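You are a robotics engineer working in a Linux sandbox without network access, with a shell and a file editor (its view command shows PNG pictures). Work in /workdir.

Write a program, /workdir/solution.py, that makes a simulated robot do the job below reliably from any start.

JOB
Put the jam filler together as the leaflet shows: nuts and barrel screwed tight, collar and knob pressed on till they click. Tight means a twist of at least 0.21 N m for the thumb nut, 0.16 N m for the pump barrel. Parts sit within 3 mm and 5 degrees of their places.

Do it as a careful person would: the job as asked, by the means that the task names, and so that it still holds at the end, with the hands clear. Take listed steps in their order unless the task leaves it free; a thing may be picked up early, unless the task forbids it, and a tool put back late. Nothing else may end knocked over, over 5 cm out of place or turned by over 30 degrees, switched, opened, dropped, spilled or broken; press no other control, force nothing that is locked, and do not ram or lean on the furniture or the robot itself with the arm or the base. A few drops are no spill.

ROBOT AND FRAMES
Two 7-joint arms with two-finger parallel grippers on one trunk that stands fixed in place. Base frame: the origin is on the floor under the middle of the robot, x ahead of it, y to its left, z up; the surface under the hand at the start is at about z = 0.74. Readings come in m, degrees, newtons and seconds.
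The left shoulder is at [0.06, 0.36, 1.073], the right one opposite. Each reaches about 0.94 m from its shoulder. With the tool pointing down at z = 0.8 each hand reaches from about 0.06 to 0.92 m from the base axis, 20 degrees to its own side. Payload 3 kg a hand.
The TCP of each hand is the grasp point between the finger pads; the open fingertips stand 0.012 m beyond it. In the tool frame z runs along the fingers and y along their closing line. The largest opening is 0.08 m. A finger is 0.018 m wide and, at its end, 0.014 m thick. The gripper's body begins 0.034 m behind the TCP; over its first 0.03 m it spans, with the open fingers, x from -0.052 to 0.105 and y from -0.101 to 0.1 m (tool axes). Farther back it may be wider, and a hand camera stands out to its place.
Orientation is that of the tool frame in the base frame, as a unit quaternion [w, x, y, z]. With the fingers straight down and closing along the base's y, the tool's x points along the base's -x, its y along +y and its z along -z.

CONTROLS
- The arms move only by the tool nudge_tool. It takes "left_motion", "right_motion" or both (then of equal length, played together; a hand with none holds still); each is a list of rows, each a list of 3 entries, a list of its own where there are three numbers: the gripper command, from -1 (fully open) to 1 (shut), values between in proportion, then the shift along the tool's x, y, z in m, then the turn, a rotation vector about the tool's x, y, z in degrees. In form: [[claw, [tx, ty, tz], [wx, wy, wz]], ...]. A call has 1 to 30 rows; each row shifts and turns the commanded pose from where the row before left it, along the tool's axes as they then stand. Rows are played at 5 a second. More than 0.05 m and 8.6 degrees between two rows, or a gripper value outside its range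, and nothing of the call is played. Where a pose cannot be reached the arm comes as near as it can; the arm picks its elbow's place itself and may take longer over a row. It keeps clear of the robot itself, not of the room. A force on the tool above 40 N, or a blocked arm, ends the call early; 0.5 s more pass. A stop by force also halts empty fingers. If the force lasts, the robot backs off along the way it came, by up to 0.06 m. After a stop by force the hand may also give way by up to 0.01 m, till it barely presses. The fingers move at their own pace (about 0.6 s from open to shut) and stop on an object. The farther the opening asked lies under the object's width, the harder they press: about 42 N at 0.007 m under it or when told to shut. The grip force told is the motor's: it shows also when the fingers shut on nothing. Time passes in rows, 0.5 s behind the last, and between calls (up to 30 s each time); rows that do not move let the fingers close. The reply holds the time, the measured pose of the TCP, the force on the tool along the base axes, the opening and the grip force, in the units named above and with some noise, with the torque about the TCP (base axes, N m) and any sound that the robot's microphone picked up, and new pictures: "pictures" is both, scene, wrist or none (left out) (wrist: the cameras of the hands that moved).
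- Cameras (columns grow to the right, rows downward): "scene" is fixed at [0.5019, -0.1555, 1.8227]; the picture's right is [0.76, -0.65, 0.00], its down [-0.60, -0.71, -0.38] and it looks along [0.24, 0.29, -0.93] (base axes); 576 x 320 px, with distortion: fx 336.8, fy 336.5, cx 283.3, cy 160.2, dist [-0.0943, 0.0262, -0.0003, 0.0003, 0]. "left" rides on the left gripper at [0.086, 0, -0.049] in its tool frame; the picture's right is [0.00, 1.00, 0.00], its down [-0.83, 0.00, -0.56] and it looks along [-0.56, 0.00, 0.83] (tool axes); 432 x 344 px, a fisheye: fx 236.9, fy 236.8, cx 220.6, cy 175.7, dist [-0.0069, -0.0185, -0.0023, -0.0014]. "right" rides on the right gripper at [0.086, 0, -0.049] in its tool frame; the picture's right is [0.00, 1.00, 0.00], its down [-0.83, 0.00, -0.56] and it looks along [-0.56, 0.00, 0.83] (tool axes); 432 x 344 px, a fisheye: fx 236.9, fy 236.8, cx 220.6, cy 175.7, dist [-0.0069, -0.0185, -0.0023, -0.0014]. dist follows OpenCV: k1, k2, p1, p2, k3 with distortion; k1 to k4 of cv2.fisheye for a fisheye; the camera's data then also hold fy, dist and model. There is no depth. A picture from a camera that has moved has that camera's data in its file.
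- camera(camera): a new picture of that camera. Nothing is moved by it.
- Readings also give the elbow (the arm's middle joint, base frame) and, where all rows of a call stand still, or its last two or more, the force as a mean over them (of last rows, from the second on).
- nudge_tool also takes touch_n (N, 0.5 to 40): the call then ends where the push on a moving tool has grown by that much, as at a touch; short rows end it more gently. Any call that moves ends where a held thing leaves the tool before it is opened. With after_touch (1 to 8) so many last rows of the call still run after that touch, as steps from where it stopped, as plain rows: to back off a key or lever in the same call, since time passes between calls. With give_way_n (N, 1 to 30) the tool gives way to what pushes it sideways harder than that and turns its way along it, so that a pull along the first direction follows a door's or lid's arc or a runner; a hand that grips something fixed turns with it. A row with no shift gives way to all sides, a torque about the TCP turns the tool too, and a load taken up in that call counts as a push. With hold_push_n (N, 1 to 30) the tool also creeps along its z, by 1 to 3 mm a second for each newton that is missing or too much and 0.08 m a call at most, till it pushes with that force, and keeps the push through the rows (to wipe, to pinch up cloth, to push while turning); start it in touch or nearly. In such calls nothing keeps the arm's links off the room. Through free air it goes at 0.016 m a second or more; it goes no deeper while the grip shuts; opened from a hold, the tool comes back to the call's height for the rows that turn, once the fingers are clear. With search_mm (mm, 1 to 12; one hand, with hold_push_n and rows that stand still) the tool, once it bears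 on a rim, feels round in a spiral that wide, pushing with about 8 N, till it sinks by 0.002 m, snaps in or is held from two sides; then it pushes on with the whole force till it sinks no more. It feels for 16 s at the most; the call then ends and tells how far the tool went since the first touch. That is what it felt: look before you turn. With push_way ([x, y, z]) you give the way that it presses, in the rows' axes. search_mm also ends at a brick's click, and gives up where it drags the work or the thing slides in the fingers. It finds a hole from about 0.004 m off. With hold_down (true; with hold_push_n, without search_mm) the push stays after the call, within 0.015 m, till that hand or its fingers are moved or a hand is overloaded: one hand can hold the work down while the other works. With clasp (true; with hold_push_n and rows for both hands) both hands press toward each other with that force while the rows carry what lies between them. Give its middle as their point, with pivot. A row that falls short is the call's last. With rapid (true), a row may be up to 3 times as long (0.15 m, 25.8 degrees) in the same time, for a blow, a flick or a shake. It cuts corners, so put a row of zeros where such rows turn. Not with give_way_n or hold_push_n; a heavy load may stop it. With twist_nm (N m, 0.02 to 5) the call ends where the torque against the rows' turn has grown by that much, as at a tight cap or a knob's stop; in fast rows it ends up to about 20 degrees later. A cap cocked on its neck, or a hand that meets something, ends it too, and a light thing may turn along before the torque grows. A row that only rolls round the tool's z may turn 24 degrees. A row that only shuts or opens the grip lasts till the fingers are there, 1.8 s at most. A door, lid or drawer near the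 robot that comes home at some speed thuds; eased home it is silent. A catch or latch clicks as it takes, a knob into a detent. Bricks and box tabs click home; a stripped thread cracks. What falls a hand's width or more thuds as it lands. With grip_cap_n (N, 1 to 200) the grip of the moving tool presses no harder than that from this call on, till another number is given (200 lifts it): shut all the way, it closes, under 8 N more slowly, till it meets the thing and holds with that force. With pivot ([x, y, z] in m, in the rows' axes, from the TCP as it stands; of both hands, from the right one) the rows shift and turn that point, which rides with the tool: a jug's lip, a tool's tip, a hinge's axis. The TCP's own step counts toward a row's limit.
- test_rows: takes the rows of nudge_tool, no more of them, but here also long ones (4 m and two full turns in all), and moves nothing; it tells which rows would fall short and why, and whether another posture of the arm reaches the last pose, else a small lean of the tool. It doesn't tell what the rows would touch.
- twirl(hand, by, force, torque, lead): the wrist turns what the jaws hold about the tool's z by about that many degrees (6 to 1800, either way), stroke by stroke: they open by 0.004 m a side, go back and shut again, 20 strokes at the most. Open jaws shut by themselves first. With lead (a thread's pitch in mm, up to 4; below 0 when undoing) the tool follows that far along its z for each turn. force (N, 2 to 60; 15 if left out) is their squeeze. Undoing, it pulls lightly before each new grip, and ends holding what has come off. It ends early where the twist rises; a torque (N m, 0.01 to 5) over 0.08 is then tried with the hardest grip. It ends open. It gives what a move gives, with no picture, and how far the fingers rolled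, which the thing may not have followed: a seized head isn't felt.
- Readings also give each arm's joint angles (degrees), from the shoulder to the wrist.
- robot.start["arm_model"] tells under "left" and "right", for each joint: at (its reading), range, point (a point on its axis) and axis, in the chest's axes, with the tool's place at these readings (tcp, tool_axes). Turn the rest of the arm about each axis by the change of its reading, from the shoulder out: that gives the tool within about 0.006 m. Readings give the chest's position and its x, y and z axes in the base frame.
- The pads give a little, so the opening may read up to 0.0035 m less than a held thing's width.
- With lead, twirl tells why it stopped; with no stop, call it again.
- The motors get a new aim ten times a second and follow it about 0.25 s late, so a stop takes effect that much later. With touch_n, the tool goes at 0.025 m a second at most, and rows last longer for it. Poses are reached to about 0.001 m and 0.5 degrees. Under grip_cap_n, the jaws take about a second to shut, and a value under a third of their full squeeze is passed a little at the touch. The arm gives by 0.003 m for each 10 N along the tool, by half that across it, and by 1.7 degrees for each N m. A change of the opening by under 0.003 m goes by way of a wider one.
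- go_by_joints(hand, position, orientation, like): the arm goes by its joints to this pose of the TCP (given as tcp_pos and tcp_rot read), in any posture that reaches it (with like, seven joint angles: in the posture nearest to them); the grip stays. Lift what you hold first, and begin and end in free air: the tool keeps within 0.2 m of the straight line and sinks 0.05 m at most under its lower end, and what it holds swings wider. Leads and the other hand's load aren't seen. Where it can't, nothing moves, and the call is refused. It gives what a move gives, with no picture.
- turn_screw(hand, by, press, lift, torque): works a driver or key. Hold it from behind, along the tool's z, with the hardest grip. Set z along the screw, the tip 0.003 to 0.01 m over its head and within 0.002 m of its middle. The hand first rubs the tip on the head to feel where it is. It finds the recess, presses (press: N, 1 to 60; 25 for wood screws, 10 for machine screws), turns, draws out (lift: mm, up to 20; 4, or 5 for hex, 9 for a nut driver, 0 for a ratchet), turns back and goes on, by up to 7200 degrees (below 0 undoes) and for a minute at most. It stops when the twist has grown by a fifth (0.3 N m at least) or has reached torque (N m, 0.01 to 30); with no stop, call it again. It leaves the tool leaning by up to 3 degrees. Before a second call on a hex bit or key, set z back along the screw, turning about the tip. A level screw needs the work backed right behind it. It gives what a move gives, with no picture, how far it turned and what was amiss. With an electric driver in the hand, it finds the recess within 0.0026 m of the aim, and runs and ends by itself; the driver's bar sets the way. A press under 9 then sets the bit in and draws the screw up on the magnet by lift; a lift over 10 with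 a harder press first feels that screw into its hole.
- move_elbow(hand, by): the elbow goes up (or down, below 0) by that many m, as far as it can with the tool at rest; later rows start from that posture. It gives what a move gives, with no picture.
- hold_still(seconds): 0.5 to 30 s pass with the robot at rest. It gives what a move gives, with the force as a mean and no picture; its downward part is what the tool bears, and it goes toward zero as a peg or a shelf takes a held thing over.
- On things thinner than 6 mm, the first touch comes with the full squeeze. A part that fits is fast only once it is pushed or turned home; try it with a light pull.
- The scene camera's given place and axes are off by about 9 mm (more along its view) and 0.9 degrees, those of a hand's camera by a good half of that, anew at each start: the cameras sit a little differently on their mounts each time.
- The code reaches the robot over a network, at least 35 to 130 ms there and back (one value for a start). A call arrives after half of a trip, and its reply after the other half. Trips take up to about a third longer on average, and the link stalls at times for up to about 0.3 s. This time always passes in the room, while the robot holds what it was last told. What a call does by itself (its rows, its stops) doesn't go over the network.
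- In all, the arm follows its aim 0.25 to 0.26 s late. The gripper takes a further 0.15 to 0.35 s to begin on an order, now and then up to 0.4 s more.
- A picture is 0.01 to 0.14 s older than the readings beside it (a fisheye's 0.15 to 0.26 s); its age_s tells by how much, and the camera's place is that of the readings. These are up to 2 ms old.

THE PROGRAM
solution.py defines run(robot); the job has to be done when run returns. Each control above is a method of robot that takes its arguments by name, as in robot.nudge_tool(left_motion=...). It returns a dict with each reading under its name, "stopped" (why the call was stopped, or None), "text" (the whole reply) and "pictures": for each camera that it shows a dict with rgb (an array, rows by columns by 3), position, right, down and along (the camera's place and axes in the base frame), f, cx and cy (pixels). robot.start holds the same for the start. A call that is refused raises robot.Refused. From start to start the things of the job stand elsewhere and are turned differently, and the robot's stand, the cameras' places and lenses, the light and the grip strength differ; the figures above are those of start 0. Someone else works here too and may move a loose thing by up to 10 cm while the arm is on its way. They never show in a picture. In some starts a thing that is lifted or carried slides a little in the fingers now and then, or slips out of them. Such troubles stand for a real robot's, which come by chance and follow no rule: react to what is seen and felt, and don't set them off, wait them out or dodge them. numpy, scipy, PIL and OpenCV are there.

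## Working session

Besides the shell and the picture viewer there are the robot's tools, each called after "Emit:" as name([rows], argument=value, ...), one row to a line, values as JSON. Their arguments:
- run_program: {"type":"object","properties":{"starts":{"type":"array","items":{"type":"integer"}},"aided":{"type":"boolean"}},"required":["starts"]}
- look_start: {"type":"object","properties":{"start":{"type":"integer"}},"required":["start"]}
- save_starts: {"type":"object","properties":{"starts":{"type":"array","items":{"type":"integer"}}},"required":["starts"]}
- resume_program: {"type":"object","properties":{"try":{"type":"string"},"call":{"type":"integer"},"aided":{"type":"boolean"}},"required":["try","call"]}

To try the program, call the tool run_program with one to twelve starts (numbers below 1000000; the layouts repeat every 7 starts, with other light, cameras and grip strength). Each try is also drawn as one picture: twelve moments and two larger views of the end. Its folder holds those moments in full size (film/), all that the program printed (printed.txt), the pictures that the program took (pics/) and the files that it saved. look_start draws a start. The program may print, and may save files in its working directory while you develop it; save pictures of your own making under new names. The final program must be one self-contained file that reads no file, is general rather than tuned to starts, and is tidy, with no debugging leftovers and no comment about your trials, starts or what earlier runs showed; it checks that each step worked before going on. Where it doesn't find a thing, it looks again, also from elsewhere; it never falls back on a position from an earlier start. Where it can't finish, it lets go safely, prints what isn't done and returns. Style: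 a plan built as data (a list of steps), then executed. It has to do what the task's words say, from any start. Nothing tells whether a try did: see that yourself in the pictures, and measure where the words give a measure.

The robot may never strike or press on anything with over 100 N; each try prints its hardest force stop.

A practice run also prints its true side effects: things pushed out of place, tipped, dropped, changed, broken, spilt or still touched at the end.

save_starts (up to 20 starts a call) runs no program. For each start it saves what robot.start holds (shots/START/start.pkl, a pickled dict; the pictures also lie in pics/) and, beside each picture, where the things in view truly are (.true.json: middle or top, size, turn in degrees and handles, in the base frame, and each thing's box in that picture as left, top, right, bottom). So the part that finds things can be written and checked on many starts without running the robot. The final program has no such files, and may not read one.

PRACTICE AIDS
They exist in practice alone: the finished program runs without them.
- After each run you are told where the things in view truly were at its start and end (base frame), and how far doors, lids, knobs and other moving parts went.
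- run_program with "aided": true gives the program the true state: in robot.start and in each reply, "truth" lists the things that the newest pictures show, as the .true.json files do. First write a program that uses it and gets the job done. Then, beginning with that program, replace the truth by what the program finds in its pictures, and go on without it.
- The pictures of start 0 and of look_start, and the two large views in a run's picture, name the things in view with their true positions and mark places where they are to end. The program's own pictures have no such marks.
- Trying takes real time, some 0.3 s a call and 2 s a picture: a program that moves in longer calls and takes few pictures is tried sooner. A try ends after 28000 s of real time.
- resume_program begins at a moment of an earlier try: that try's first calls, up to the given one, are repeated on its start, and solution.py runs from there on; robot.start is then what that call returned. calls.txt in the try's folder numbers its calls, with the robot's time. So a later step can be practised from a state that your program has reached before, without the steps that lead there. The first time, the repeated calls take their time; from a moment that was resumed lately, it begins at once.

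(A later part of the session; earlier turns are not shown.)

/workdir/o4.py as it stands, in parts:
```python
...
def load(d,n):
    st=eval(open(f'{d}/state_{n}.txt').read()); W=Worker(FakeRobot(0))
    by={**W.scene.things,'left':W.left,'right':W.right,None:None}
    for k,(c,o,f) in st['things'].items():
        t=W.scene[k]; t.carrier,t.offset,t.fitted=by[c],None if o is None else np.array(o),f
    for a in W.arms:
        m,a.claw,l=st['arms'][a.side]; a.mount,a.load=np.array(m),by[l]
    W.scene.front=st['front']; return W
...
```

```bash
cd /workdir; W=260 ./lg 24 38 '=====.13' | head -70; echo; cat tmp/sim2_a.txt | cut -c1-260
```

```text
1144.5 ===== 13 valve ball into the cage
1146.6 choose ball left 0 29.314 -8 30 30
1146.6 aside hopper [ 0.6252 -0.2479 0.74 ] [ 0.625 -0.3259 0.74 ]
1146.6 choose hopper right 0 49.882 7 0 0
1157.6 confirm hopper q 0.25 pic 92 [ 620. -257.9 740. ] yaw 1.7 d [ -5.3 -10. 0. ] err [-3. 20.1 11.1] tyaw -142.0 ttilt 62
1157.6 SETBACK the hopper is not where it was
1157.6 ===== 13 valve ball into the cage
1177.1 LOST hopper 93 [ 0.6252 -0.2479 0.74 ] [([0.623, -0.278, 0.779], -142.0, 62)]
1222.0 CLOSE hopper 96 [ 0.6228 -0.2779 0.7791] 0.845
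1222.0 LOCATED hopper q 0.85 pic 93 [ 620.4 -322.4 756. ] yaw 86.8 lean [-62.6 3.5] d err [-0.1 0. 0.1] tyaw -142.0 ttilt 62
1222.0 choose ball left 0 37.016 -173 30 30
1222.0 aside hopper [ 0.6204 -0.3224 0.756 ] [ 0.625 -0.3306 0.74 ]
1222.0 choose hopper right 0 37.61 -76 43 20
1248.5 confirm hopper q 0.79 pic 99 [ 620.1 -322.8 756. ] yaw 86.4 lean [-62.5 3.9] d [-0.3 -0.4 0. ] err [-0.1 -0.4 0.1] tyaw -142.0 ttilt 63
1249.8 #472 r 12 {touch_n: 4} [ 671.5 -244.9 844.9] y86.9 t42.9 F 0.0 0.7 0.9 M 0.0 0.02 -0.02 w 19.4 0.0 TOUCH2
1249.8 SETBACK the fingers met something on their way to the hopper
1249.8 ===== 13 valve ball into the cage
1255.8 choose ball left 0 34.016 -173 30 30
1255.8 aside hopper [ 0.6201 -0.3228 0.756 ] [ 0.625 -0.331 0.74 ]
1255.8 choose hopper right 0 37.605 -73 43 20
1261.2 confirm hopper q 0.74 pic 100 [ 618.1 -323.1 756. ] yaw 88.6 lean [-62.6 1.5] d [-2. -0.3 0. ] err [-0.9 -0.6 1.1] tyaw -148.0 ttilt 63
1263.3 #482 r 12 {touch_n: 4} [ 573.7 -241.4 843.3] y87.8 t42.6 F -0.3 1.0 1.8 M -0.01 -0.03 0.02 w 19.4 0.0 TOUCH2
1263.3 SETBACK the fingers met something on their way to the hopper
1263.3 ===== 13 valve ball into the cage
1269.5 choose ball left 0 31.016 -173 30 30
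1269.5 aside hopper [ 0.6176 -0.323 0.756 ] [ 0.625 -0.3312 0.74 ]
1269.5 choose hopper right 0 35.016 92 44 20
1279.2 confirm hopper q 0.74 pic 101 [ 616.4 -324. 756. ] yaw 88.2 lean [-62.6 2. ] d [-1.2 -0.9 0. ] err [-2.1 0.5 1.1] tyaw -147.0 ttilt 63
1280.8 #491 r 12 {touch_n: 4} [ 575.4 -247.4 851.6] y-79.8 t43.9 F -0.3 0.3 1.7 M -0.04 -0.03 0.0 w 19.2 0.0 TOUCH3
1280.8 SETBACK the fingers met something on their way to the hopper
1280.8 ===== 13 valve ball into the cage
1286.8 choose ball left 0 28.016 -173 30 30
1286.8 aside hopper [ 0.6168 -0.3239 0.756 ] [ 0.625 -0.3321 0.74 ]
1286.8 choose hopper right 0 34.584 -78 43 20
1299.2 #501 r 12 {touch_n: 4} [ 665.8 -245.9 844.5] y89.8 t42.6 F -0.3 0.7 2.2 M 0.01 0.01 0.01 w 19.1 0.1 TOUCH2
1299.2 SETBACK the fingers met something on their way to the hopper
1299.2 ===== 13 valve ball into the cage
1305.1 choose ball left 0 26.604 7 30 30
1305.1 aside hopper [ 0.6193 -0.3258 0.756 ] [ 0.625 -0.324 0.74 ]
1305.1 choose hopper right 0 34.559 -77 43 20
1311.3 confirm hopper q 0.30 pic 103 [ 624.3 -325.4 756. ] yaw 92.0 lean [-62.6 -2.2] d [5.1 0.4 0. ] err [-25.2 8. 0.1] tyaw -85.0 ttilt 62
1311.3 SETBACK the hopper is not where it was

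left nut 0 s12 at [0.764 0.457 0.74 ] 1s ok | 
left nut 0 s13 at [0.799 0.347 0.74 ] 1s ok | 
left nut 42 s12 at [0.768 0.455 0.745] 1s ok | 
left nut 42 s13 at [0.794 0.346 0.745] 1s ok | 
left nut 90 s12 at [0.771 0.454 0.754] 31s ok | stopover 0 False -inf; stopover 42 [ 0.7115 -0.021   0.7454] 45.0
left nut 90 s13 at [0.792 0.345 0.754] 34s ok | stopover 0 False -inf; stopover 42 [ 0.7001 -0.0615  0.7454] 42.6
left nut 180 s12 at [0.764 0.457 0.755] 14s ok | stopover 0 False -inf; turn over left 2 49.2 0
left nut 180 s13 at [0.799 0.347 0.755] 16s ok | stopover 0 False -inf; turn over left 2 49.3 0
left nozzle 94 s18 at [0.653 0.114 0.764] 3s FAIL no hand can take the left nozzle to its place | stopover 94 False -inf
left nozzle 94 s19 at [ 0.796 -0.002  0.758] 4s FAIL no hand can take the left nozzle to its place | stopover 94 False -inf
barrel 0 s24 at [ 0.809 -0.033  0.746] 2s ok | 
barrel 0 s25 at [ 0.91  -0.092  0.746] 5s FAIL no hand can take the barrel to its place | stopover 0 False -inf
barrel 90 s24 at [ 0.855 -0.046  0.764] 43s ok | stopover 0 False -inf; turn over right 1 46.0 10; aside hopper [ 0.8428 -0.1647  0.746 ] [ 0.618  -0.2506  0.74  ]
barrel 90 s25 at [ 0.903 -0.087  0.77 ] 133s ok | stopover 0 False -inf; stopover 90 [ 0.6475 -0.2538  0.7578] 41.9; aside hopper [ 0.8756 -0.2318  0.746 ] [ 0.678  -0.3238  0.74  ]
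barrel 180 s24 at [ 0.809 -0.033  0.821] 148s ok | stopover 0 False -inf; turn over left 2 50.8 20
barrel 180 s25 at [ 0.91  -0.092  0.821] 20s FAIL no hand can take the barrel to its place | stopover 0 False -inf; stopover 90 False -inf; stopover 180 False -inf
piston 0 s27 at [ 0.856 -0.077  0.746] 1s ok | 
piston 0 s28 at [0.801 0.066 0.74 ] 1s ok | 
piston 94 s27 at [0.862 0.01  0.758] 7s FAIL no hand can take the piston to its place | stopover 0 False -inf; stopover 94 False -inf
piston 94 s28 at [0.857 0.066 0.752] 8s FAIL no hand can take the piston to its place | stopover 0 False -inf; stopover 94 False -inf
collar 0 s30 at [0.613 0.143 0.752] 19s FAIL no hand can take the collar to its place | stopover 0 False -inf
collar 0 s31 at [0.794 0.052 0.74 ] 1s ok | 
collar 90 s30 at [0.607 0.138 0.77 ] 23s FAIL no hand can take the collar to its place | stopover 0 False -inf; stopover 90 False -inf
collar 90 s31 at [0.801 0.048 0.758] 27s FAIL no hand can take the collar to its place | stopover 0 False -inf; stopover 90 False -inf
collar 180 s30 at [0.613 0.143 0.768] 40s FAIL no hand can take the collar to its place | stopover 0 False -inf; stopover 90 False -inf; stopover 180 False -inf
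collar 180 s31 at [0.794 0.052 0.756] 17s ok | stopover 0 False -inf; turn over left 1 47.2 10
knob 0 s33 at [ 0.675 -0.059  0.74 ] 1s ok | 
knob 0 s34 at [ 0.594 -0.075  0.74 ] 1s ok | 
knob 60 s33 at [ 0.688 -0.063  0.747] 1s ok | 
knob 60 s34 at [ 0.6   -0.063  0.747] 1s ok | 
knob 180 s33 at [ 0.675 -0.059  0.771] 34s ok | stopover 0 False -inf; turn over right 1 52.4 0
knob 180 s34 at [ 0.594 -0.075  0.771] 21s ok | stopover 0 False -inf; turn over right 1 52.5 0
cage 0 s36 at [0.723 0.347 0.74 ] 2s ok | 
cage 0 s37 at [0.787 0.529 0.74 ] 3s ok | 
cage 90 s36 at [0.723 0.329 0.754] 29s FAIL no hand can take the cage to its place | stopover 0 False -inf; stopover 90 False -inf
cage 90 s37 at [0.769 0.531 0.754] 20s ok | stopover 0 False -inf; turn over left 1 49.9 0
cage 180 s36 at [0.723 0.347 0.776] 23s ok | stopover 0 False -inf; turn over left 1 51.9 0
cage 180 s37 at [0.787 0.529 0.776] 15s ok | stopover 0 False -inf; turn over left 1 52.2 0
ball 0 s39 at [ 0.692 -0.006  0.74 ] 3s ok | 
ball 0 s40 at [ 0.753 -0.061  0.74 ] 2s ok | 
hopper 0 s42 at [ 0.662 -0.199  0.74 ] 4s ok | 
hopper 0 s43 at [ 0.652 -0.136  0.74 ] 3s ok | 
hopper 63 s42 at [ 0.641 -0.238  0.756] 1s ok | 
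hopper 63 s43 at [ 0.611 -0.154  0.756] 21s ok | stopover 0 False -inf; turn over left 1 42.4 47
hopper 90 s42 at [ 0.638 -0.243  0.788] 24s ok | stopover 0 False -inf; turn over right 1 51.0 20
hopper 90 s43 at [ 0.765 -0.136  0.8  ] 27s ok | stopover 0 False -inf; turn over right 1 46.9 20
hopper 180 s42 at [ 0.662 -0.199  0.84 ] 28s ok | stopover 0 False -inf; turn over right 1 53.4 0
hopper 180 s43 at [ 0.652 -0.136  0.84 ] 29s ok | stopover 0 False -inf; turn over left 1 53.4 0
lid 0 s45 at [0.65  0.353 0.74 ] 1s ok | 
lid 0 s46 at [0.629 0.395 0.74 ] 1s ok | 
```

```bash
cd /workdir && W=260 ./lg 24 49 '=====.9' | head -60
```

```text
1129.7 ===== 9 piston into the barrel
1131.8 choose piston right 0 45.904 4 20 20
1158.4 held piston q 0.83 pic 90 [712.5 139.3 889.1] yaw -69.7 lean [0.1 0. ] d [ 0.3 0.7 -0.2] err [0.5 0.1 0.1] tyaw -68.0 ttilt 0
1175.2 #429 r 26 {touch_n: 4} [714.2 138.7 894.2] y35.3 t19.6 F -0.8 0.6 0.8 M 0.09 0.02 0.0 w 7.3 37.9 TOUCH25
1175.2 felt True [ 0.3897 0.7431 -0.111 ]
1178.9 sound piston q 1.00 pic 91 [714.5 139.8 793.2] yaw -69.4 lean [0.2 0. ] d [ 0. -0. -0.5] err [ 0.5 0.6 -0.8] tyaw -68.0 ttilt 0
1178.9 TRUE piston [0.714, 0.139, 0.85] -68.0 0 [0.794, 0.906] [36.3 0.1 70. ]
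1178.9 short [np.float64(-0.52)]
1178.9 ===== 10 collar pressed onto the barrel
1181.2 stopover collar 0 False -inf
1181.2 SETBACK no hand can take the collar to its place
1181.2 ===== 10 collar pressed onto the barrel
1200.5 stopover collar 0 False -inf
1200.5 SETBACK no hand can take the collar to its place
1200.5 ===== 10 collar pressed onto the barrel
1217.7 stopover collar 0 False -inf
1217.7 SETBACK no hand can take the collar to its place
1217.7 ===== 10 collar pressed onto the barrel
1239.3 stopover collar 0 False -inf
1239.3 SETBACK no hand can take the collar to its place
1239.3 ===== 10 collar pressed onto the barrel
1261.2 stopover collar 0 False -inf
1261.2 SETBACK no hand can take the collar to its place
1261.2 ===== 10 collar pressed onto the barrel
1279.9 stopover collar 0 False -inf
1279.9 SETBACK no hand can take the collar to its place
```

```bash
cd /workdir && V=1 W=230 ./lg 24 38 | grep -n -B3 -A32 'aside hopper' | head -120
```

```text
257- 802.9 ===== 8 pump barrel screwed tight
258- 804.7 MARK 8 call 277
259- 804.7 choose barrel right 0 45.822 -9 20 20
260: 804.7 aside hopper [ 0.8443 -0.1639 0.746 ] [ 0.625 -0.2496 0.74 ]
261- 804.7 choose hopper right 0 49.581 -27 0 0
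262- 809.6 #278 r 12 [ 814.3 -130.7 883.2] y44.6 t0.3 F 0.1 -0.1 -0.1 M 0.01 -0.04 0.01 w 18.6 0.0
263- 810.8 confirm hopper q 0.88 pic 60 [ 843.1 -164.1 746. ] yaw -89.7 d [-1.2 -0.2 0. ] err [ 0.1 -0.1 0.1] tyaw -91.0 ttilt 0
264- 811.8 #281 r 1 [ 809.7 -130.9 882.3] y44.8 t0.1 F 0.2 -1.2 0.6 M 0.01 0.04 0.01 w 18.6 0.0
265- 814.8 #282 r 12 {touch_n: 4} [ 809.5 -131.8 836.7] y45.3 t0.1 F 1.1 0.1 0.4 M 0.0 0.03 -0.01 w 18.6 0.1
266- 815.9 confirm hopper q 0.87 pic 61 [ 842.7 -164.3 746. ] yaw -89.5 d [-0.4 -0.2 0. ] err [-0.3 -0.3 0.1] tyaw -91.0 ttilt 0
267- 816.9 #285 r 1 [ 810.6 -132.3 835.7] y45.3 t0.1 F 0.2 0.0 -0.6 M 0.01 0.0 -0.03 w 18.6 0.0
268- 817.8 #286 r 1 [ 810.3 -131.4 837.1] y44.8 t0.1 F -0.1 -0.2 1.0 M 0.04 0.05 0.02 w 18.6 0.0
269- 819.0 #287 r 1 [ 810.4 -131.5 837. ] y44.9 t0.1 F 1.0 0.2 0.5 M -0.01 -0.05 0.0 w 3.6 44.3
270- 822.7 #288 r 15 [ 612.4 -204.3 882.9] y14.9 t0.1 F 0.1 -0.3 -1.5 M 0.08 0.02 0.01 w 3.6 44.1
271- 825.1 #291 r 3 [ 613.6 -205.8 852.5] y14.9 t0.2 F 0.7 0.2 -2.1 M 0.07 0.03 0.0 w 3.6 43.9
272- 826.2 held hopper q 0.84 pic 63 [ 624.4 -248.9 761.1] yaw -120.1 lean [ 0.7 -0. ] d [-0.3 1.2 -0.6] err [0.4 0.5 0.2] tyaw -121.0 ttilt 1
273- 830.3 #294 r 13 {touch_n: 2} [ 613.5 -204.9 831.6] y14.9 t0.3 F -0.3 -1.1 -2.0 M 0.06 0.04 0.01 w 3.6 44.1 TOUCH13
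274- 831.6 #295 r 1 [ 613.7 -203.7 831.5] y14.9 t0.3 F -0.3 -0.2 0.0 M 0.0 0.01 0.0 w 15.9 0.1
275- 833.0 #296 r 4 [ 612.9 -204.4 870.8] y14.9 t0.3 F 0.8 -1.3 -0.7 M 0.01 0.02 0.0 w 15.9 0.2
276- 836.4 #297 r 10 [859.2 -70.2 854.9] y29.2 t20.1 F 1.0 -0.7 0.5 M 0.01 0.01 0.01 w 45.8 0.1
277- 837.5 confirm barrel q 0.83 pic 64 [859.4 -69.5 746. ] yaw -91.4 d [-1.2 -0.4 0. ] err [-0.6 -0.5 0.5] tyaw -91.0 ttilt 0
278- 840.7 #300 r 12 {touch_n: 4} [859.4 -68.6 809.3] y29.2 t20.1 F 0.1 0.1 -0.1 M 0.01 -0.01 -0.03 w 45.8 0.0
279- 841.9 confirm barrel q 0.90 pic 65 [859.4 -69.3 746. ] yaw -86.0 d [0.1 0.2 0. ] err [-0.6 -0.3 0.5] tyaw -91.0 ttilt 0
280- 843.1 #303 r 2 [857.8 -69.4 808.9] y35.7 t20.2 F 1.3 -0.8 0.5 M -0.01 0.01 0.0 w 45.8 0.0
281- 844.1 #304 r 1 [857.8 -70.4 808.3] y36.0 t20.0 F -0.5 0.1 -0.3 M -0.02 -0.04 0.0 w 45.8 0.0
282- 845.0 #305 r 1 [858.9 -69.1 809.4] y36.1 t20.0 F -0.7 0.0 0.5 M -0.02 0.0 -0.01 w 45.8 0.1
283- 846.7 #306 r 1 [858.9 -70.1 809. ] y36.1 t20.0 F 0.5 -0.8 0.0 M -0.01 0.0 -0.06 w 27.8 44.2
284- 851.1 #307 r 18 [723.3 163.6 924.1] y35.5 t20.2 F -0.5 -0.2 -0.5 M -0.01 0.0 0.01 w 27.8 44.1
285- 853.6 #310 r 3 [724.5 161.7 893.5] y35.5 t19.9 F -0.6 0.5 -0.4 M -0.03 -0.01 0.0 w 27.8 44.1
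286- 854.7 held barrel q 0.91 pic 67 [724.6 162.2 830.7] yaw -84.5 lean [-0.1 0.2] d [-0.3 0.1 0.1] err [-0.2 0.2 0.2] tyaw -92.0 ttilt 0
287- 854.7 confirm base q 0.87 pic 66 [689.4 186.9 740. ] yaw -69.2 d [ 0.5 -0.5 0. ] err [ 0.4 -0.1 1.8] tyaw -70.0 ttilt 0
288- 854.7 confirm base q 0.92 pic 67 [689.2 187. 740. ] yaw -69.2 d [ 0.1 -0.1 0. ] err [0.2 0. 1.8] tyaw -70.0 ttilt 0
289- 857.8 #313 r 1 [725.5 161.3 887. ] y36.0 t19.9 F -0.8 0.0 -1.5 M 0.02 0.0 0.01 w 27.8 43.9
290- 858.6 #314 r 1 [725.7 162.2 879.1] y36.0 t19.9 F -0.8 -0.1 -0.4 M 0.02 0.02 0.02 w 27.8 44.1
291- 859.5 #315 r 1 [724.5 161.4 877.3] y36.0 t19.9 F -0.4 0.0 -1.7 M -0.01 0.01 0.02 w 27.8 43.7
292- 862.4 #316 r 14 {touch_n: 4} [725.1 161.7 861.7] y36.0 t20.0 F 2.2 1.4 0.9 M -0.04 0.01 0.04 w 27.8 44.2 TOUCH12
--
429-1144.5 ===== 13 valve ball into the cage
430-1146.6 MARK 13 call 441
431-1146.6 choose ball left 0 29.314 -8 30 30
432:1146.6 aside hopper [ 0.6252 -0.2479 0.74 ] [ 0.625 -0.3259 0.74 ]
433-1146.6 choose hopper right 0 49.882 7 0 0
434-1153.8 #442 l 13 [ 389.5 460.5 1043. ] y0.0 t0.2 F 0.5 0.1 1.0 M 0.01 0.03 0.02 w 39.0 0.1
435-1156.5 #443 r 10 [ 624.8 -294. 877.5] y0.3 t0.4 F 0.1 -1.2 -0.1 M -0.04 0.0 -0.03 w 19.6 0.1
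436-1157.6 confirm hopper q 0.25 pic 92 [ 620. -257.9 740. ] yaw 1.7 d [ -5.3 -10. 0. ] err [-3. 20.1 11.1] tyaw -142.0 ttilt 62
437-1157.6 SETBACK the hopper is not where it was
438-1157.6 ===== 13 valve ball into the cage
439-1159.1 MARK 13 call 446
440-1162.5 #449 r 1 [ 624.7 -294. 877.6] y0.3 t0.3 F 0.2 -0.2 0.5 M -0.01 -0.06 -0.04 w 31.4 0.1
441-1163.9 #450 r 4 [ 624.4 -294.2 914.8] y0.3 t0.4 F -0.2 -0.7 -0.3 M 0.02 0.01 0.02 w 31.4 0.1
442-1165.4 #451 r 4 [ 561.8 -259.2 915.9] y11.1 t0.4 F -0.1 -1.2 1.3 M -0.01 0.01 0.0 w 31.4 0.0
443-1170.1 #454 r 14 [ 583.1 -322.7 906.6] y91.1 t15.4 F 0.0 0.1 0.6 M 0.0 -0.02 0.02 w 31.4 0.1
444-1176.0 #457 r 20 [ 538.3 -206.9 899.1] y-48.8 t15.1 F 0.1 0.8 0.5 M 0.02 0.03 -0.01 w 31.4 0.0
445-1177.1 LOST hopper 93 [ 0.6252 -0.2479 0.74 ] [([0.623, -0.278, 0.779], -142.0, 62)]
446-1177.1 confirm ball q 0.83 pic 95 [ 748. -166.9 750. ] yaw -90.8 d [0.8 0.7 0. ] err [0. 1.1 0. ] tyaw -91.0 ttilt 0
447-1210.2 #460 r 12 [ 586.7 -283.3 912.4] y8.3 t0.3 F -1.8 -0.7 -0.5 M 0.02 0.01 0.0 w 31.4 0.1
448-1214.9 #463 r 14 [ 588.1 -320.1 905.8] y88.4 t15.1 F 0.6 -0.2 0.2 M 0.01 0.01 -0.01 w 31.4 0.2
449-1220.9 #466 r 20 [ 566.1 -253.4 903. ] y-51.6 t14.8 F 0.3 1.0 0.1 M 0.01 0.0 0.0 w 31.4 0.0
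450-1222.0 CLOSE hopper 96 [ 0.6228 -0.2779 0.7791] 0.845
451-1222.0 LOCATED hopper q 0.85 pic 93 [ 620.4 -322.4 756. ] yaw 86.8 lean [-62.6 3.5] d err [-0.1 0. 0.1] tyaw -142.0 ttilt 62
452-1222.0 choose ball left 0 37.016 -173 30 30
453:1222.0 aside hopper [ 0.6204 -0.3224 0.756 ] [ 0.625 -0.3306 0.74 ]
454-1222.0 choose hopper right 0 37.61 -76 43 20
455-1247.4 #469 r 27 [ 672.4 -245.5 845.6] y86.8 t43.0 F 0.1 0.6 3.0 M 0.01 0.07 -0.01 w 19.4 0.1
456-1248.5 confirm hopper q 0.79 pic 99 [ 620.1 -322.8 756. ] yaw 86.4 lean [-62.5 3.9] d [-0.3 -0.4 0. ] err [-0.1 -0.4 0.1] tyaw -142.0 ttilt 63
457-1249.8 #472 r 12 {touch_n: 4} [ 671.5 -244.9 844.9] y86.9 t42.9 F 0.0 0.7 0.9 M 0.0 0.02 -0.02 w 19.4 0.0 TOUCH2
458-1249.8 SETBACK the fingers met something on their way to the hopper
459-1249.8 ===== 13 valve ball into the cage
460-1251.0 MARK 13 call 473
461-1254.4 #476 r 1 [ 671.5 -244.6 845.8] y86.7 t42.9 F -0.5 1.3 2.4 M 0.03 0.04 -0.03 w 31.3 0.0
462-1255.8 #477 r 4 [ 670.1 -245. 885.3] y86.8 t42.8 F -0.2 -0.2 0.1 M -0.02 0.01 -0.02 w 31.3 0.1
463-1255.8 choose ball left 0 34.016 -173 30 30
464:1255.8 aside hopper [ 0.6201 -0.3228 0.756 ] [ 0.625 -0.331 0.74 ]
465-1255.8 choose hopper right 0 37.605 -73 43 20
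466-1260.0 #478 r 6 [ 580.9 -239.3 845. ] y86.1 t42.6 F 0.0 0.7 4.0 M -0.09 -0.09 0.0 w 19.3 0.1
467-1261.2 confirm hopper q 0.74 pic 100 [ 618.1 -323.1 756. ] yaw 88.6 lean [-62.6 1.5] d [-2. -0.3 0. ] err [-0.9 -0.6 1.1] tyaw -148.0 ttilt 63
468-1262.3 #481 r 1 [ 572.4 -241.2 843.3] y87.7 t42.5 F 0.4 1.0 1.9 M -0.02 -0.07 0.09 w 19.4 0.1
469-1263.3 #482 r 12 {touch_n: 4} [ 573.7 -241.4 843.3] y87.8 t42.6 F -0.3 1.0 1.8 M -0.01 -0.03 0.02 w 19.4 0.0 TOUCH2
470-1263.3 SETBACK the fingers met something on their way to the hopper
471-1263.3 ===== 13 valve ball into the cage
472-1264.6 MARK 13 call 483
473-1268.1 #486 r 1 [ 573.6 -241. 844.1] y88.3 t42.6 F -0.9 0.8 1.2 M -0.02 -0.07 0.04 w 31.1 0.2
474-1269.5 #487 r 4 [ 573.3 -242. 882.7] y88.3 t42.5 F 0.1 0.1 -0.3 M 0.03 -0.01 0.0 w 31.1 0.0
475-1269.5 choose ball left 0 31.016 -173 30 30
476:1269.5 aside hopper [ 0.6176 -0.323 0.756 ] [ 0.625 -0.3312 0.74 ]
477-1269.5 choose hopper right 0 35.016 92 44 20
478-1278.1 #488 r 25 [ 575.7 -247.3 855.9] y-79.8 t43.9 F 0.0 -0.4 0.1 M 0.0 0.01 0.02 w 19.2 0.0
479-1279.2 confirm hopper q 0.74 pic 101 [ 616.4 -324. 756. ] yaw 88.2 lean [-62.6 2. ] d [-1.2 -0.9 0. ] err [-2.1 0.5 1.1] tyaw -147.0 ttilt 63
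480-1280.8 #491 r 12 {touch_n: 4} [ 575.4 -247.4 851.6] y-79.8 t43.9 F -0.3 0.3 1.7 M -0.04 -0.03 0.0 w 19.2 0.0 TOUCH3
481-1280.8 SETBACK the fingers met something on their way to the hopper
482-1280.8 ===== 13 valve ball into the cage
483-1281.9 MARK 13 call 492
484-1285.4 #495 r 1 [ 575.7 -246.5 852.4] y-79.8 t43.9 F -1.1 0.0 2.0 M -0.02 -0.04 -0.02 w 31.1 0.1
485-1286.8 #496 r 4 [ 574.9 -246.6 891. ] y-79.8 t43.8 F 0.0 -0.5 -0.1 M -0.06 0.02 -0.01 w 31.1 0.0
486-1286.8 choose ball left 0 28.016 -173 30 30
487:1286.8 aside hopper [ 0.6168 -0.3239 0.756 ] [ 0.625 -0.3321 0.74 ]
488-1286.8 choose hopper right 0 34.584 -78 43 20
489-1295.9 #497 r 25 [ 666.3 -245. 844.7] y88.3 t42.6 F 0.2 0.2 2.1 M -0.03 0.04 0.02 w 19.1 0.0
490-1297.0 confirm hopper q 0.85 pic 102 [ 619.3 -325.8 756. ] yaw 89.7 lean [-62.7 0.3] d [ 2.4 -1.9 0. ] err [-0.5 -0.3 1.1] tyaw -147.0 ttilt 63
491-1298.1 #500 r 1 [ 665.6 -244.8 844.4] y89.8 t42.5 F 0.4 1.1 2.7 M 0.02 0.05 -0.01 w 19.0 0.1
492-1299.2 #501 r 12 {touch_n: 4} [ 665.8 -245.9 844.5] y89.8 t42.6 F -0.3 0.7 2.2 M 0.01 0.01 0.01 w 19.1 0.1 TOUCH2
493-1299.2 SETBACK the fingers met something on their way to the hopper
494-1299.2 ===== 13 valve ball into the cage
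495-1300.3 MARK 13 call 502
496-1303.7 #505 r 1 [ 666.5 -245.9 845.1] y89.9 t42.7 F 1.8 0.2 2.8 M -0.03 0.09 0.0 w 31.0 0.0
497-1305.1 #506 r 4 [ 664.8 -245.6 884.9] y89.8 t42.6 F 0.4 -0.8 0.9 M -0.05 0.02 0.01 w 31.1 0.1
498-1305.1 choose ball left 0 26.604 7 30 30
499:1305.1 aside hopper [ 0.6193 -0.3258 0.756 ] [ 0.625 -0.324 0.74 ]
500-1305.1 choose hopper right 0 34.559 -77 43 20
501-1310.2 #507 r 6 [ 574. -246.7 843. ] y89.7 t42.7 F -0.8 0.6 -0.7 M 0.01 -0.02 0.02 w 19.1 0.1
502-1311.3 confirm hopper q 0.30 pic 103 [ 624.3 -325.4 756. ] yaw 92.0 lean [-62.6 -2.2] d [5.1 0.4 0. ] err [-25.2 8. 0.1] tyaw -85.0 ttilt 62
503-1311.3 SETBACK the hopper is not where it was
504-1314.9 #512 r 1 [ 574.1 -246.5 842.9] y89.9 t42.6 F -0.6 0.1 0.4 M 0.0 -0.02 -0.01 w 31.3 0.0
505-1316.3 #513 r 4 [ 573.9 -247. 883.8] y89.8 t42.5 F -0.1 -0.6 -0.5 M 0.03 0.01 0.02 w 31.3 0.2
506-1320.7 #514 r 19 [ 392. -458.4 1043.4] y0.0 t0.4 F 0.2 0.3 -1.4 M -0.01 -0.01 0.03 w 31.3 0.1
```

```bash
cd /workdir && for s in 38 39 40 41 42 43 44 45 46 47 48 49; do echo "--- $s"; G='aside|SETB|DROPP|LOCATED|=====.(2|3|8|13|14) |stopover|turn over' W=150 ./lg 24 $s | head -24; done
```

```text
--- 38
 105.7 ===== 2 draw the base within reach
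 148.2 ===== 3 block onto the studs
 149.8 aside left nut [0.823 0.3927 0.74 ] [0.732 0.3704 0.74 ]
 175.8 aside right nut [0.8269 0.4547 0.74 ] [0.722 0.5604 0.74 ]
 802.9 ===== 8 pump barrel screwed tight
 804.7 aside hopper [ 0.8443 -0.1639 0.746 ] [ 0.625 -0.2496 0.74 ]
1144.5 ===== 13 valve ball into the cage
1146.6 aside hopper [ 0.6252 -0.2479 0.74 ] [ 0.625 -0.3259 0.74 ]
1157.6 SETBACK the hopper is not where it was
1157.6 ===== 13 valve ball into the cage
1222.0 LOCATED hopper q 0.85 pic 93 [ 620.4 -322.4 756. ] yaw 86.8 lean [-62.6 3.5] d err [-0.1 0. 0.1] tyaw -142.0 ttilt 62
1222.0 aside hopper [ 0.6204 -0.3224 0.756 ] [ 0.625 -0.3306 0.74 ]
1249.8 SETBACK the fingers met something on their way to the hopper
1249.8 ===== 13 valve ball into the cage
1255.8 aside hopper [ 0.6201 -0.3228 0.756 ] [ 0.625 -0.331 0.74 ]
1263.3 SETBACK the fingers met something on their way to the hopper
1263.3 ===== 13 valve ball into the cage
1269.5 aside hopper [ 0.6176 -0.323 0.756 ] [ 0.625 -0.3312 0.74 ]
1280.8 SETBACK the fingers met something on their way to the hopper
1280.8 ===== 13 valve ball into the cage
1286.8 aside hopper [ 0.6168 -0.3239 0.756 ] [ 0.625 -0.3321 0.74 ]
1299.2 SETBACK the fingers met something on their way to the hopper
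1299.2 ===== 13 valve ball into the cage
1305.1 aside hopper [ 0.6193 -0.3258 0.756 ] [ 0.625 -0.324 0.74 ]
--- 39
 103.3 ===== 2 draw the base within reach
 161.3 ===== 3 block onto the studs
 772.1 ===== 8 pump barrel screwed tight
 773.7 aside hopper [ 0.8716 -0.2346 0.746 ] [ 0.633 -0.2355 0.74 ]
1103.5 ===== 13 valve ball into the cage
1105.5 aside hopper [ 0.6327 -0.2353 0.74 ] [ 0.623 -0.3255 0.74 ]
1183.7 ===== 14 hopper over the cage
--- 40
 103.7 ===== 2 draw the base within reach
 107.2 aside right nut [0.6911 0.273 0.74 ] [0.598 0.3222 0.74 ]
 121.2 SETBACK the right nut is not where it was
 121.2 ===== 2 draw the base within reach
 185.0 LOCATED right nut q 0.99 pic 15 [645. 308.6 740. ] yaw -130.6 d err [0. 0.6 0.3] tyaw -56.0 ttilt 0
 185.0 aside right nut [0.645 0.3086 0.74 ] [0.598 0.3222 0.74 ]
 253.5 aside collar [0.6479 0.0283 0.74 ] [ 0.688 -0.0378 0.74 ]
 322.2 ===== 3 block onto the studs
 323.7 aside left nut [0.8045 0.4851 0.74 ] [0.728 0.5022 0.74 ]
 977.9 ===== 8 pump barrel screwed tight
 979.9 aside hopper [ 0.8454 -0.216 0.746 ] [ 0.691 -0.3178 0.74 ]
1324.0 ===== 13 valve ball into the cage
1375.8 ===== 14 hopper over the cage
--- 41
 104.3 ===== 2 draw the base within reach
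 163.6 ===== 3 block onto the studs
 165.2 aside left nut [0.7825 0.3645 0.74 ] [0.74 0.3598 0.74 ]
 220.8 aside right nut [0.7813 0.4412 0.74 ] [0.7 0.5498 0.74 ]
 849.4 ===== 8 pump barrel screwed tight
 851.3 aside hopper [ 0.8482 -0.2363 0.746 ] [ 0.713 -0.3402 0.74 ]
1181.2 ===== 13 valve ball into the cage
1231.5 ===== 14 hopper over the cage
1275.9 SETBACK the hopper does not go in
1275.9 ===== 14 hopper over the cage
--- 42
 104.4 ===== 2 draw the base within reach
 107.6 aside right nut [0.6472 0.2604 0.74 ] [0.61 0.3432 0.74 ]
 172.3 aside collar [0.6109 0.091 0.74 ] [ 0.61 -0.0368 0.74 ]
 255.5 ===== 3 block onto the studs
 257.2 aside lid [0.6794 0.4396 0.74 ] [0.6349 0.5532 0.74 ]
 909.3 ===== 8 pump barrel screwed tight
 911.4 aside hopper [ 0.8488 -0.2296 0.746 ] [ 0.623 -0.3168 0.74 ]
1252.5 ===== 13 valve ball into the cage
1304.7 ===== 14 hopper over the cage
--- 43
 107.6 ===== 2 draw the base within reach
 171.4 ===== 3 block onto the studs
 207.2 aside cage [0.7763 0.49 0.74 ] [0.78 0.5946 0.74 ]
1252.3 ===== 8 pump barrel screwed tight
1254.2 aside hopper [ 0.8408 -0.1948 0.746 ] [ 0.623 -0.2854 0.74 ]
1598.2 ===== 13 valve ball into the cage
1653.0 ===== 14 hopper over the cage
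--- 44
 103.9 ===== 2 draw the base within reach
 107.8 aside right nut [0.6581 0.2966 0.74 ] [0.616 0.3474 0.74 ]
 193.1 ===== 3 block onto the studs
 242.5 SETBACK the left hand did not arrive (stopped in row 8 (left hand): the held thing left the tool
 242.5 ===== 3 block onto the studs
 244.7 DROPPED block [0.8117 0.3464 0.7867]
 304.8 LOCATED block q 0.97 pic 30 [837.2 425.5 740. ] yaw -87.5 d err [ 0.2 0.1 -0.2] tyaw -87.0 ttilt 0
 971.4 ===== 8 pump barrel screwed tight
 973.2 aside hopper [ 0.8619 -0.1964 0.746 ] [ 0.629 -0.2126 0.74 ]
1309.6 ===== 13 valve ball into the cage
1360.8 ===== 14 hopper over the cage
--- 45
 109.6 ===== 2 draw the base within reach
 152.2 ===== 3 block onto the studs
 154.1 aside left nut [0.8275 0.4542 0.74 ] [0.722 0.5599 0.74 ]
 182.1 aside right nut [0.8234 0.3924 0.74 ] [0.732 0.3699 0.74 ]
 547.8 SETBACK the right nut is not where it was
 613.5 LOCATED right nut q 0.99 pic 43 [807.3 393. 739.7] yaw -0.0 d err [0.3 0. 0.1] tyaw -114.0 ttilt 0
 917.0 ===== 8 pump barrel screwed tight
 919.4 aside hopper [ 0.8432 -0.1643 0.746 ] [ 0.625 -0.2501 0.74 ]
1264.7 ===== 13 valve ball into the cage
1266.7 aside hopper [ 0.6248 -0.2496 0.74 ] [ 0.625 -0.3176 0.74 ]
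1346.8 ===== 14 hopper over the cage
--- 46
 105.0 ===== 2 draw the base within reach
 166.7 ===== 3 block onto the studs
 223.2 SETBACK the block has slipped out of the fingers
 223.2 ===== 3 block onto the studs
 225.4 DROPPED block [0.6923 0.1791 0.8657]
 770.8 ===== 8 pump barrel screwed tight
 772.4 aside hopper [ 0.8741 -0.2343 0.746 ] [ 0.635 -0.2356 0.74 ]
1102.6 ===== 13 valve ball into the cage
1104.7 aside hopper [ 0.6355 -0.2346 0.74 ] [ 0.625 -0.3256 0.74 ]
1182.0 ===== 14 hopper over the cage
--- 47
 103.0 ===== 2 draw the base within reach
 106.2 aside right nut [0.6919 0.2725 0.74 ] [0.756 0.3611 0.74 ]
 169.1 aside collar [0.6482 0.028 0.74 ] [ 0.686 -0.0389 0.74 ]
 236.9 ===== 3 block onto the studs
 238.5 aside left nut [0.8053 0.4842 0.74 ] [0.726 0.5011 0.74 ]
 884.5 ===== 8 pump barrel screwed tight
 886.7 aside hopper [ 0.8456 -0.2169 0.746 ] [ 0.689 -0.3189 0.74 ]
1232.9 ===== 13 valve ball into the cage
1282.2 ===== 14 hopper over the cage
--- 48
 106.4 ===== 2 draw the base within reach
 166.2 ===== 3 block onto the studs
 168.0 aside left nut [0.7822 0.3648 0.74 ] [0.738 0.3603 0.74 ]
 226.2 aside right nut [0.7809 0.4417 0.74 ] [0.698 0.5403 0.74 ]
 989.2 ===== 8 pump barrel screwed tight
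 991.3 aside hopper [ 0.8486 -0.2359 0.746 ] [ 0.711 -0.3397 0.74 ]
1326.2 ===== 13 valve ball into the cage
1379.4 ===== 14 hopper over the cage
--- 49
 105.1 ===== 2 draw the base within reach
 108.8 aside right nut [0.6468 0.2603 0.74 ] [0.614 0.3429 0.74 ]
 277.8 ===== 3 block onto the studs
 279.4 aside lid [0.679 0.4393 0.74 ] [0.6389 0.5529 0.74 ]
 947.9 ===== 8 pump barrel screwed tight
 949.8 aside hopper [ 0.8481 -0.2299 0.746 ] [ 0.627 -0.3171 0.74 ]
1181.2 stopover collar 0 False -inf
1181.2 SETBACK no hand can take the collar to its place
1200.5 stopover collar 0 False -inf
1200.5 SETBACK no hand can take the collar to its place
1217.7 stopover collar 0 False -inf
1217.7 SETBACK no hand can take the collar to its place
1239.3 stopover collar 0 False -inf
1239.3 SETBACK no hand can take the collar to its place
1261.2 stopover collar 0 False -inf
1261.2 SETBACK no hand can take the collar to its place
1279.9 stopover collar 0 False -inf
1279.9 SETBACK no hand can take the collar to its place
```

```bash
cd /workdir && cat off.py | head -80; cat o8.py | head -30; python3 - <<'E'
import pickle
for n in range(60,94):
    d=pickle.load(open(f'/workdir/runs/024_start38/p{n}.pkl','rb'))
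    print(n,d['side'],d['pose'][:3,3].round(3),[(t['centre'],t['tilt']) for t in d['truth'] if t['name']=='jam hopper'])
E
```

```text
"""offline helpers: load program parts and old pictures"""
import glob, pickle, json, sys, time
import numpy as np, cv2
np.set_printoptions(suppress=True,precision=4,linewidth=200)
def log(*a,**k): pass
def trace(*a,**k): pass
def tell(*a,**k): pass
DEV={'truth':[]}
for f in ['a_geometry','b_vision','c_motion','d_search','e_handling','f_job']:
    try: src=open(f'/workdir/src/{f}.py').read()
    except FileNotFoundError: continue
    exec(compile(src,f'/workdir/src/{f}.py','exec'))
from geo import save, grid, pk
class FakeArm:
    def __init__(s,mount=None): s.mount=np.eye(4) if mount is None else mount
def qpose(r,h):
    q=r[h+'_tcp_rot']; return frame(r[h+'_tcp_pos'],Rotation.from_quat([q[1],q[2],q[3],q[0]]).as_matrix())
def oldpic(run,n,arm,h='left'):
    d=pk(glob.glob(f'/workdir/runs/{run}_*/{n}.pkl')[0]); r=d['last']
    p=Picture(d['pic'],arm,[(hand_shapes(r[h+'_grip_width'])[0],qpose(r,h))]); p.raw=d['pic']['rgb']; return p
def overlay(pic,items,size=480,pad=15,others=(),whole=False):
    U=[]
    for shape,pose in items:
        for t,X,px,n in outline(shape,pose,pic,others,2): U.append(px)
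    U=np.vstack(U) if U else np.array([[0,0],[432,344.]]); lo,hi=U.min(0),U.max(0)
    if whole: lo,hi=np.array([15,0]),np.array([417,344])
    m=(lo+hi)/2; half=(hi-lo).max()/2+pad; k=size/2/half
    M=np.array([[-k,0,size/2+k*m[0]],[0,-k,size/2+k*m[1]]]); im=cv2.warpAffine(pic.raw,M,(size,size),flags=cv2.INTER_CUBIC)
    for q in U@M[:,:2].T+M[:,2]: cv2.circle(im,tuple((q*16).astype(int)),10,(0,255,255),-1,cv2.LINE_AA,4)
    return im
def flat(x,y,yaw,z=0.74): return frame([x,y,z],turn(UP*yaw))
def show(p): return f"{(p[:3,3]*1e3).round(2)} yaw {bearing(p[:3,0]):.2f} lean {swing(UP,p[:3,2])[:2].round(2)}"
def truths(s):
    T={}
    for f in sorted(glob.glob(f'/workdir/shots/{s%7}/pics/*.true.json')+glob.glob(f'/workdir/shots/{s%7+7}/pics/*.true.json')):
        for t in json.load(open(f))['things']: T[(t['name'],tuple(t['centre']))]=t
    return list(T.values())
KIND={'filler base':'base','pump block':'block','jam nozzle':'nozzle','valve cage':'cage','valve ball':'ball','jam hopper':'hopper','hopper lid':'lid','piston':'piston','thumb nut':'nut','pump barrel':'barrel','barrel collar':'collar','pump knob':'knob','draining board':'board'}
def terr(thing,T):
    c=[t for t in T if KIND.get(t['name'])==thing.kind]
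    if not c or not thing.known: return None
    t=min(c,key=lambda t:length(t['centre']-thing.middle)); return (thing.middle-t['centre'])*1e3,t
class FakeRobot:
    def __init__(s,i): s.start=pk(f'/workdir/shots/{i}/start.pkl')
def rundir(run,start=None): return sorted(glob.glob(f"/workdir/runs/{int(run):03d}_start{'*' if start is None else start}"))[0]
def shot(d,n):
    """picture n of a try, with the worker as it was then"""
    s=pk(f'{d}/p{n}.pkl'); W=Worker(FakeRobot(0)); st=s['state']
    by={**W.scene.things,'left':W.left,'right':W.right,None:None}
    for k,(c,o,f) in st['things'].items():
        t=W.scene[k]; t.carrier,t.offset,t.fitted=by[c],None if o is None else np.array(o),f
    for a in W.arms:
        m,a.claw,l=st['arms'][a.side]; a.mount,a.load=np.array(m),by[l]
    W.scene.front=st['front']
    arm=by[s['side']]; arm.pose,arm.opening=s['pose'],s['opening']
    data={**s['data'],'rgb':cv2.imdecode(s['data']['rgb'],1)}
    p=Picture(data,arm); p.raw=data['rgb']; p.truth=s['truth']; p.W=W; p.number=n
    return p
def sheet(d,ns,name='a',cols=4,lines=True,k=1.0):
    ims=[]
    for n in ns:
        p=shot(d,n); sc=p.W.scene; im=cv2.resize(np.ascontiguousarray(p.raw[::-1,::-1]),None,fx=k,fy=k,interpolation=cv2.INTER_CUBIC)
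        if lines:
            for t in sc.known():
                for _,X,px,_n in outline(t.shape,t.pose,p,sc.screens(t),4):
                    for q in (np.array([431,343])-px+.5)*k-.5: cv2.circle(im,tuple((q*16).astype(int)),8,(0,255,255),-1,cv2.LINE_AA,4)
        cv2.putText(im,str(n),(4,16),0,0.6,(255,255,0),2); ims.append(im)
    save(name,grid(ims,cols))
from off import *
def crop(p,c0,h,size=200,txt=''):
    c=p.project(np.array(c0)); h=h/p.pixel_size(np.array(c0)); s=size/2/h
    M=np.array([[-s,0,size/2+s*c[0]],[0,-s,size/2+s*c[1]]]); im=cv2.warpAffine(p.raw,M,(size,size),flags=cv2.INTER_CUBIC)
    cv2.putText(im,txt,(2,14),0,0.45,(255,255,0),1); return im
if __name__=='__main__':
  ims=[]
  for run,s,ns in ((23,26,(112,113,114,115)),(23,27,(117,118,119,120)),(23,35,(166,167,168,169)),(20,23,(83,)),(20,25,(80,))):
    d=rundir(run,s)
    for n in ns:
        p=shot(d,n); c0=apply(CAGE.pose(p.W.scene),(0,0,0.03)); ims.append(crop(p,c0,0.03,txt=f'{s} {n}'))
  save('a',grid(ims,7))
60 right [ 0.814 -0.131  0.883] [([0.843, -0.164, 0.796], 0)]
61 right [ 0.81  -0.132  0.837] [([0.843, -0.164, 0.796], 0)]
62 right [ 0.612 -0.204  0.883] [([0.624, -0.248, 0.841], 1)]
63 right [ 0.613 -0.206  0.853] [([0.624, -0.25, 0.811], 1)]
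64 right [ 0.859 -0.07   0.855] [([0.625, -0.248, 0.79], 0)]
65 right [ 0.859 -0.068  0.809] [([0.625, -0.248, 0.79], 0)]
66 right [0.724 0.163 0.924] [([0.625, -0.248, 0.79], 0)]
67 right [0.724 0.162 0.894] [([0.625, -0.248, 0.79], 0)]
68 right [0.724 0.162 0.902] [([0.625, -0.248, 0.79], 0)]
69 left [0.725 0.164 0.91 ] [([0.625, -0.248, 0.79], 0)]
70 left [0.725 0.161 0.859] [([0.625, -0.248, 0.79], 0)]
71 left [0.726 0.162 0.898] [([0.625, -0.248, 0.79], 0)]
72 right [ 0.858 -0.002  0.89 ] [([0.623, -0.278, 0.779], 62)]
73 right [ 0.859 -0.006  0.846] [([0.623, -0.278, 0.779], 62)]
74 right [0.724 0.162 1.02 ] [([0.623, -0.278, 0.779], 62)]
75 right [0.724 0.161 0.988] [([0.623, -0.278, 0.779], 62)]
76 right [0.727 0.16  0.933] [([0.623, -0.278, 0.779], 62)]
77 left [ 0.588 -0.003  0.801] [([0.623, -0.278, 0.779], 62)]
78 left [ 0.588 -0.003  0.757] [([0.623, -0.278, 0.779], 62)]
79 left [0.727 0.162 0.97 ] [([0.623, -0.278, 0.779], 62)]
80 left [0.726 0.162 0.942] [([0.623, -0.278, 0.779], 62)]
81 left [0.724 0.162 0.916] [([0.623, -0.278, 0.779], 62)]
82 left [ 0.619 -0.106  0.813] [([0.623, -0.278, 0.779], 62)]
83 left [ 0.618 -0.108  0.766] [([0.623, -0.278, 0.779], 62)]
84 left [0.727 0.162 0.981] [([0.623, -0.278, 0.779], 62)]
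85 left [0.723 0.163 0.951] [([0.623, -0.278, 0.779], 62)]
86 left [0.725 0.162 0.96 ] [([0.623, -0.278, 0.779], 62)]
87 left [0.797 0.534 0.814] [([0.623, -0.278, 0.779], 62)]
88 left [0.8   0.535 0.772] [([0.623, -0.278, 0.779], 62)]
89 left [0.704 0.23  0.894] [([0.623, -0.278, 0.779], 62)]
90 left [0.699 0.231 0.865] [([0.623, -0.278, 0.779], 62)]
91 left [0.701 0.232 0.866] [([0.623, -0.278, 0.779], 62)]
92 right [ 0.625 -0.294  0.878] [([0.623, -0.278, 0.779], 62)]
93 right [ 0.562 -0.259  0.916] [([0.623, -0.278, 0.779], 62)]
```

View /workdir/runs/024_start38/film.png

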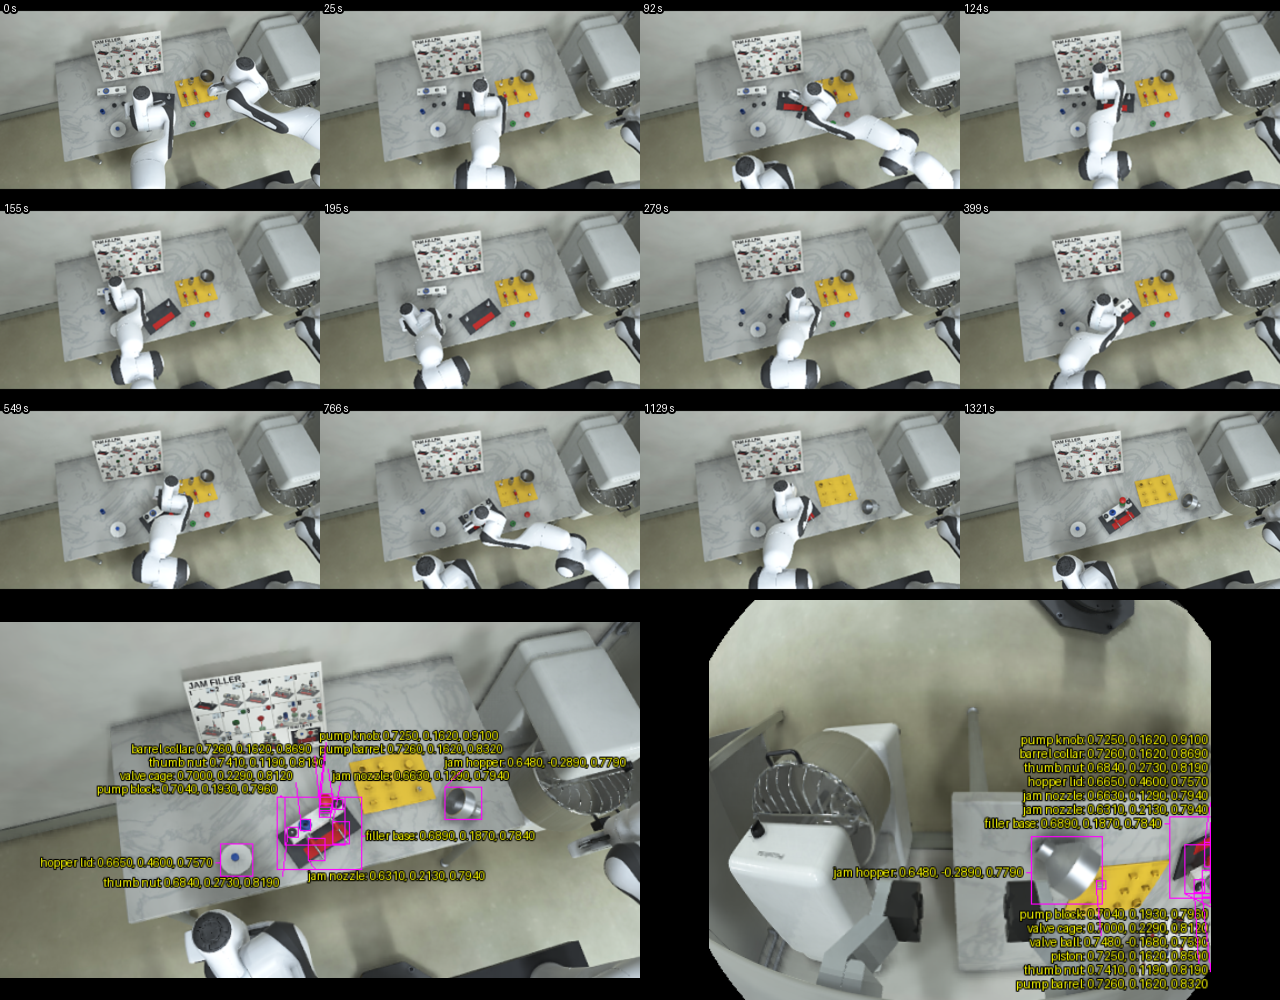

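```bash
cd /workdir && V=1 W=230 ./lg 24 38 | sed -n '/pic 71/,/pic 73/p'; ls runs/024_start38 | grep -v pkl | tr '\n' ' '; head -5 runs/024_start38/calls.txt; cat runs/024_start38/printed.txt | tail -5; ls runs/024_start38/film
```

```text
 968.6 confirm base q 0.94 pic 71 [688.8 187. 740. ] yaw -69.5 d [-0.3 0. 0. ] err [-0.2 0. 1.8] tyaw -70.0 ttilt 0
 968.6 sound barrel q 0.83 pic 71 [724.9 162.1 794.2] yaw -69.5 lean [-0.3 0.4] d [ 0. -0. 0.5] err [-0.8 0.3 -0.3] tyaw -90.0 ttilt 0
 968.6 TRUE pump barrel [0.726, 0.162, 0.832] -90.0 0 [0.794, 0.869] [36.8 0.4 52. ]
 968.6 short [np.float64(0.48)]
 968.6 ===== 9 piston into the barrel
 970.6 MARK 9 call 337
 970.6 choose piston right 0 43.881 -5 30 30
 975.6 #338 l 19 [ 389.3 458. 1042.2] y0.1 t0.3 F 0.0 -0.8 0.1 M 0.0 0.02 -0.02 w 55.1 0.1
 980.8 #339 r 21 [858.5 -2.4 890.2] y29.5 t29.5 F -0.6 0.1 -0.7 M -0.02 0.0 0.02 w 26.2 0.1
 982.0 confirm piston q 0.94 pic 72 [859.8 -4.5 746. ] yaw -90.8 d [-1.6 -0.4 0. ] err [-1.2 -0.5 0. ] tyaw -91.0 ttilt 0
 983.0 #342 r 1 [858.7 -5.8 891.3] y29.5 t30.1 F 0.8 -0.2 -0.8 M 0.02 -0.02 0.02 w 26.2 0.1
 986.0 #343 r 12 {touch_n: 4} [858.6 -6.2 846.2] y29.0 t30.0 F 0.5 -0.3 0.2 M 0.02 -0.03 -0.02 w 26.2 0.1
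 987.1 confirm piston q 0.95 pic 73 [859.8 -4.3 746. ] yaw -90.2 d [-0. 0.2 0. ] err [-1.2 -0.3 0. ] tyaw -91.0 ttilt 0
calls.txt film film.png log.txt pics printed.txt solution.py state_0.txt state_1.txt state_10.txt state_11.txt state_12.txt state_13.txt state_2.txt state_3.txt state_4.txt state_5.txt state_6.txt state_7.txt state_8.txt state_9.txt 1 1.1 s hold_still
2 4.5 s nudge_tool
3 6.7 s nudge_tool
4 7.8 s hold_still
5 8.0 s camera
valve ball into the cage: the fingers met something on their way to the hopper
valve ball into the cage: the fingers met something on their way to the hopper
valve ball into the cage: the hopper is not where it was
not done: valve ball into the cage; hopper over the cage; lid onto the hopper; look the filler over
step 13 time 1320.7 pics 104 real 2705
00_0s.png
01_25s.png
02_92s.png
03_124s.png
04_155s.png
05_195s.png
06_279s.png
07_399s.png
08_549s.png
09_766s.png
10_1129s.png
11_1321s.png
```

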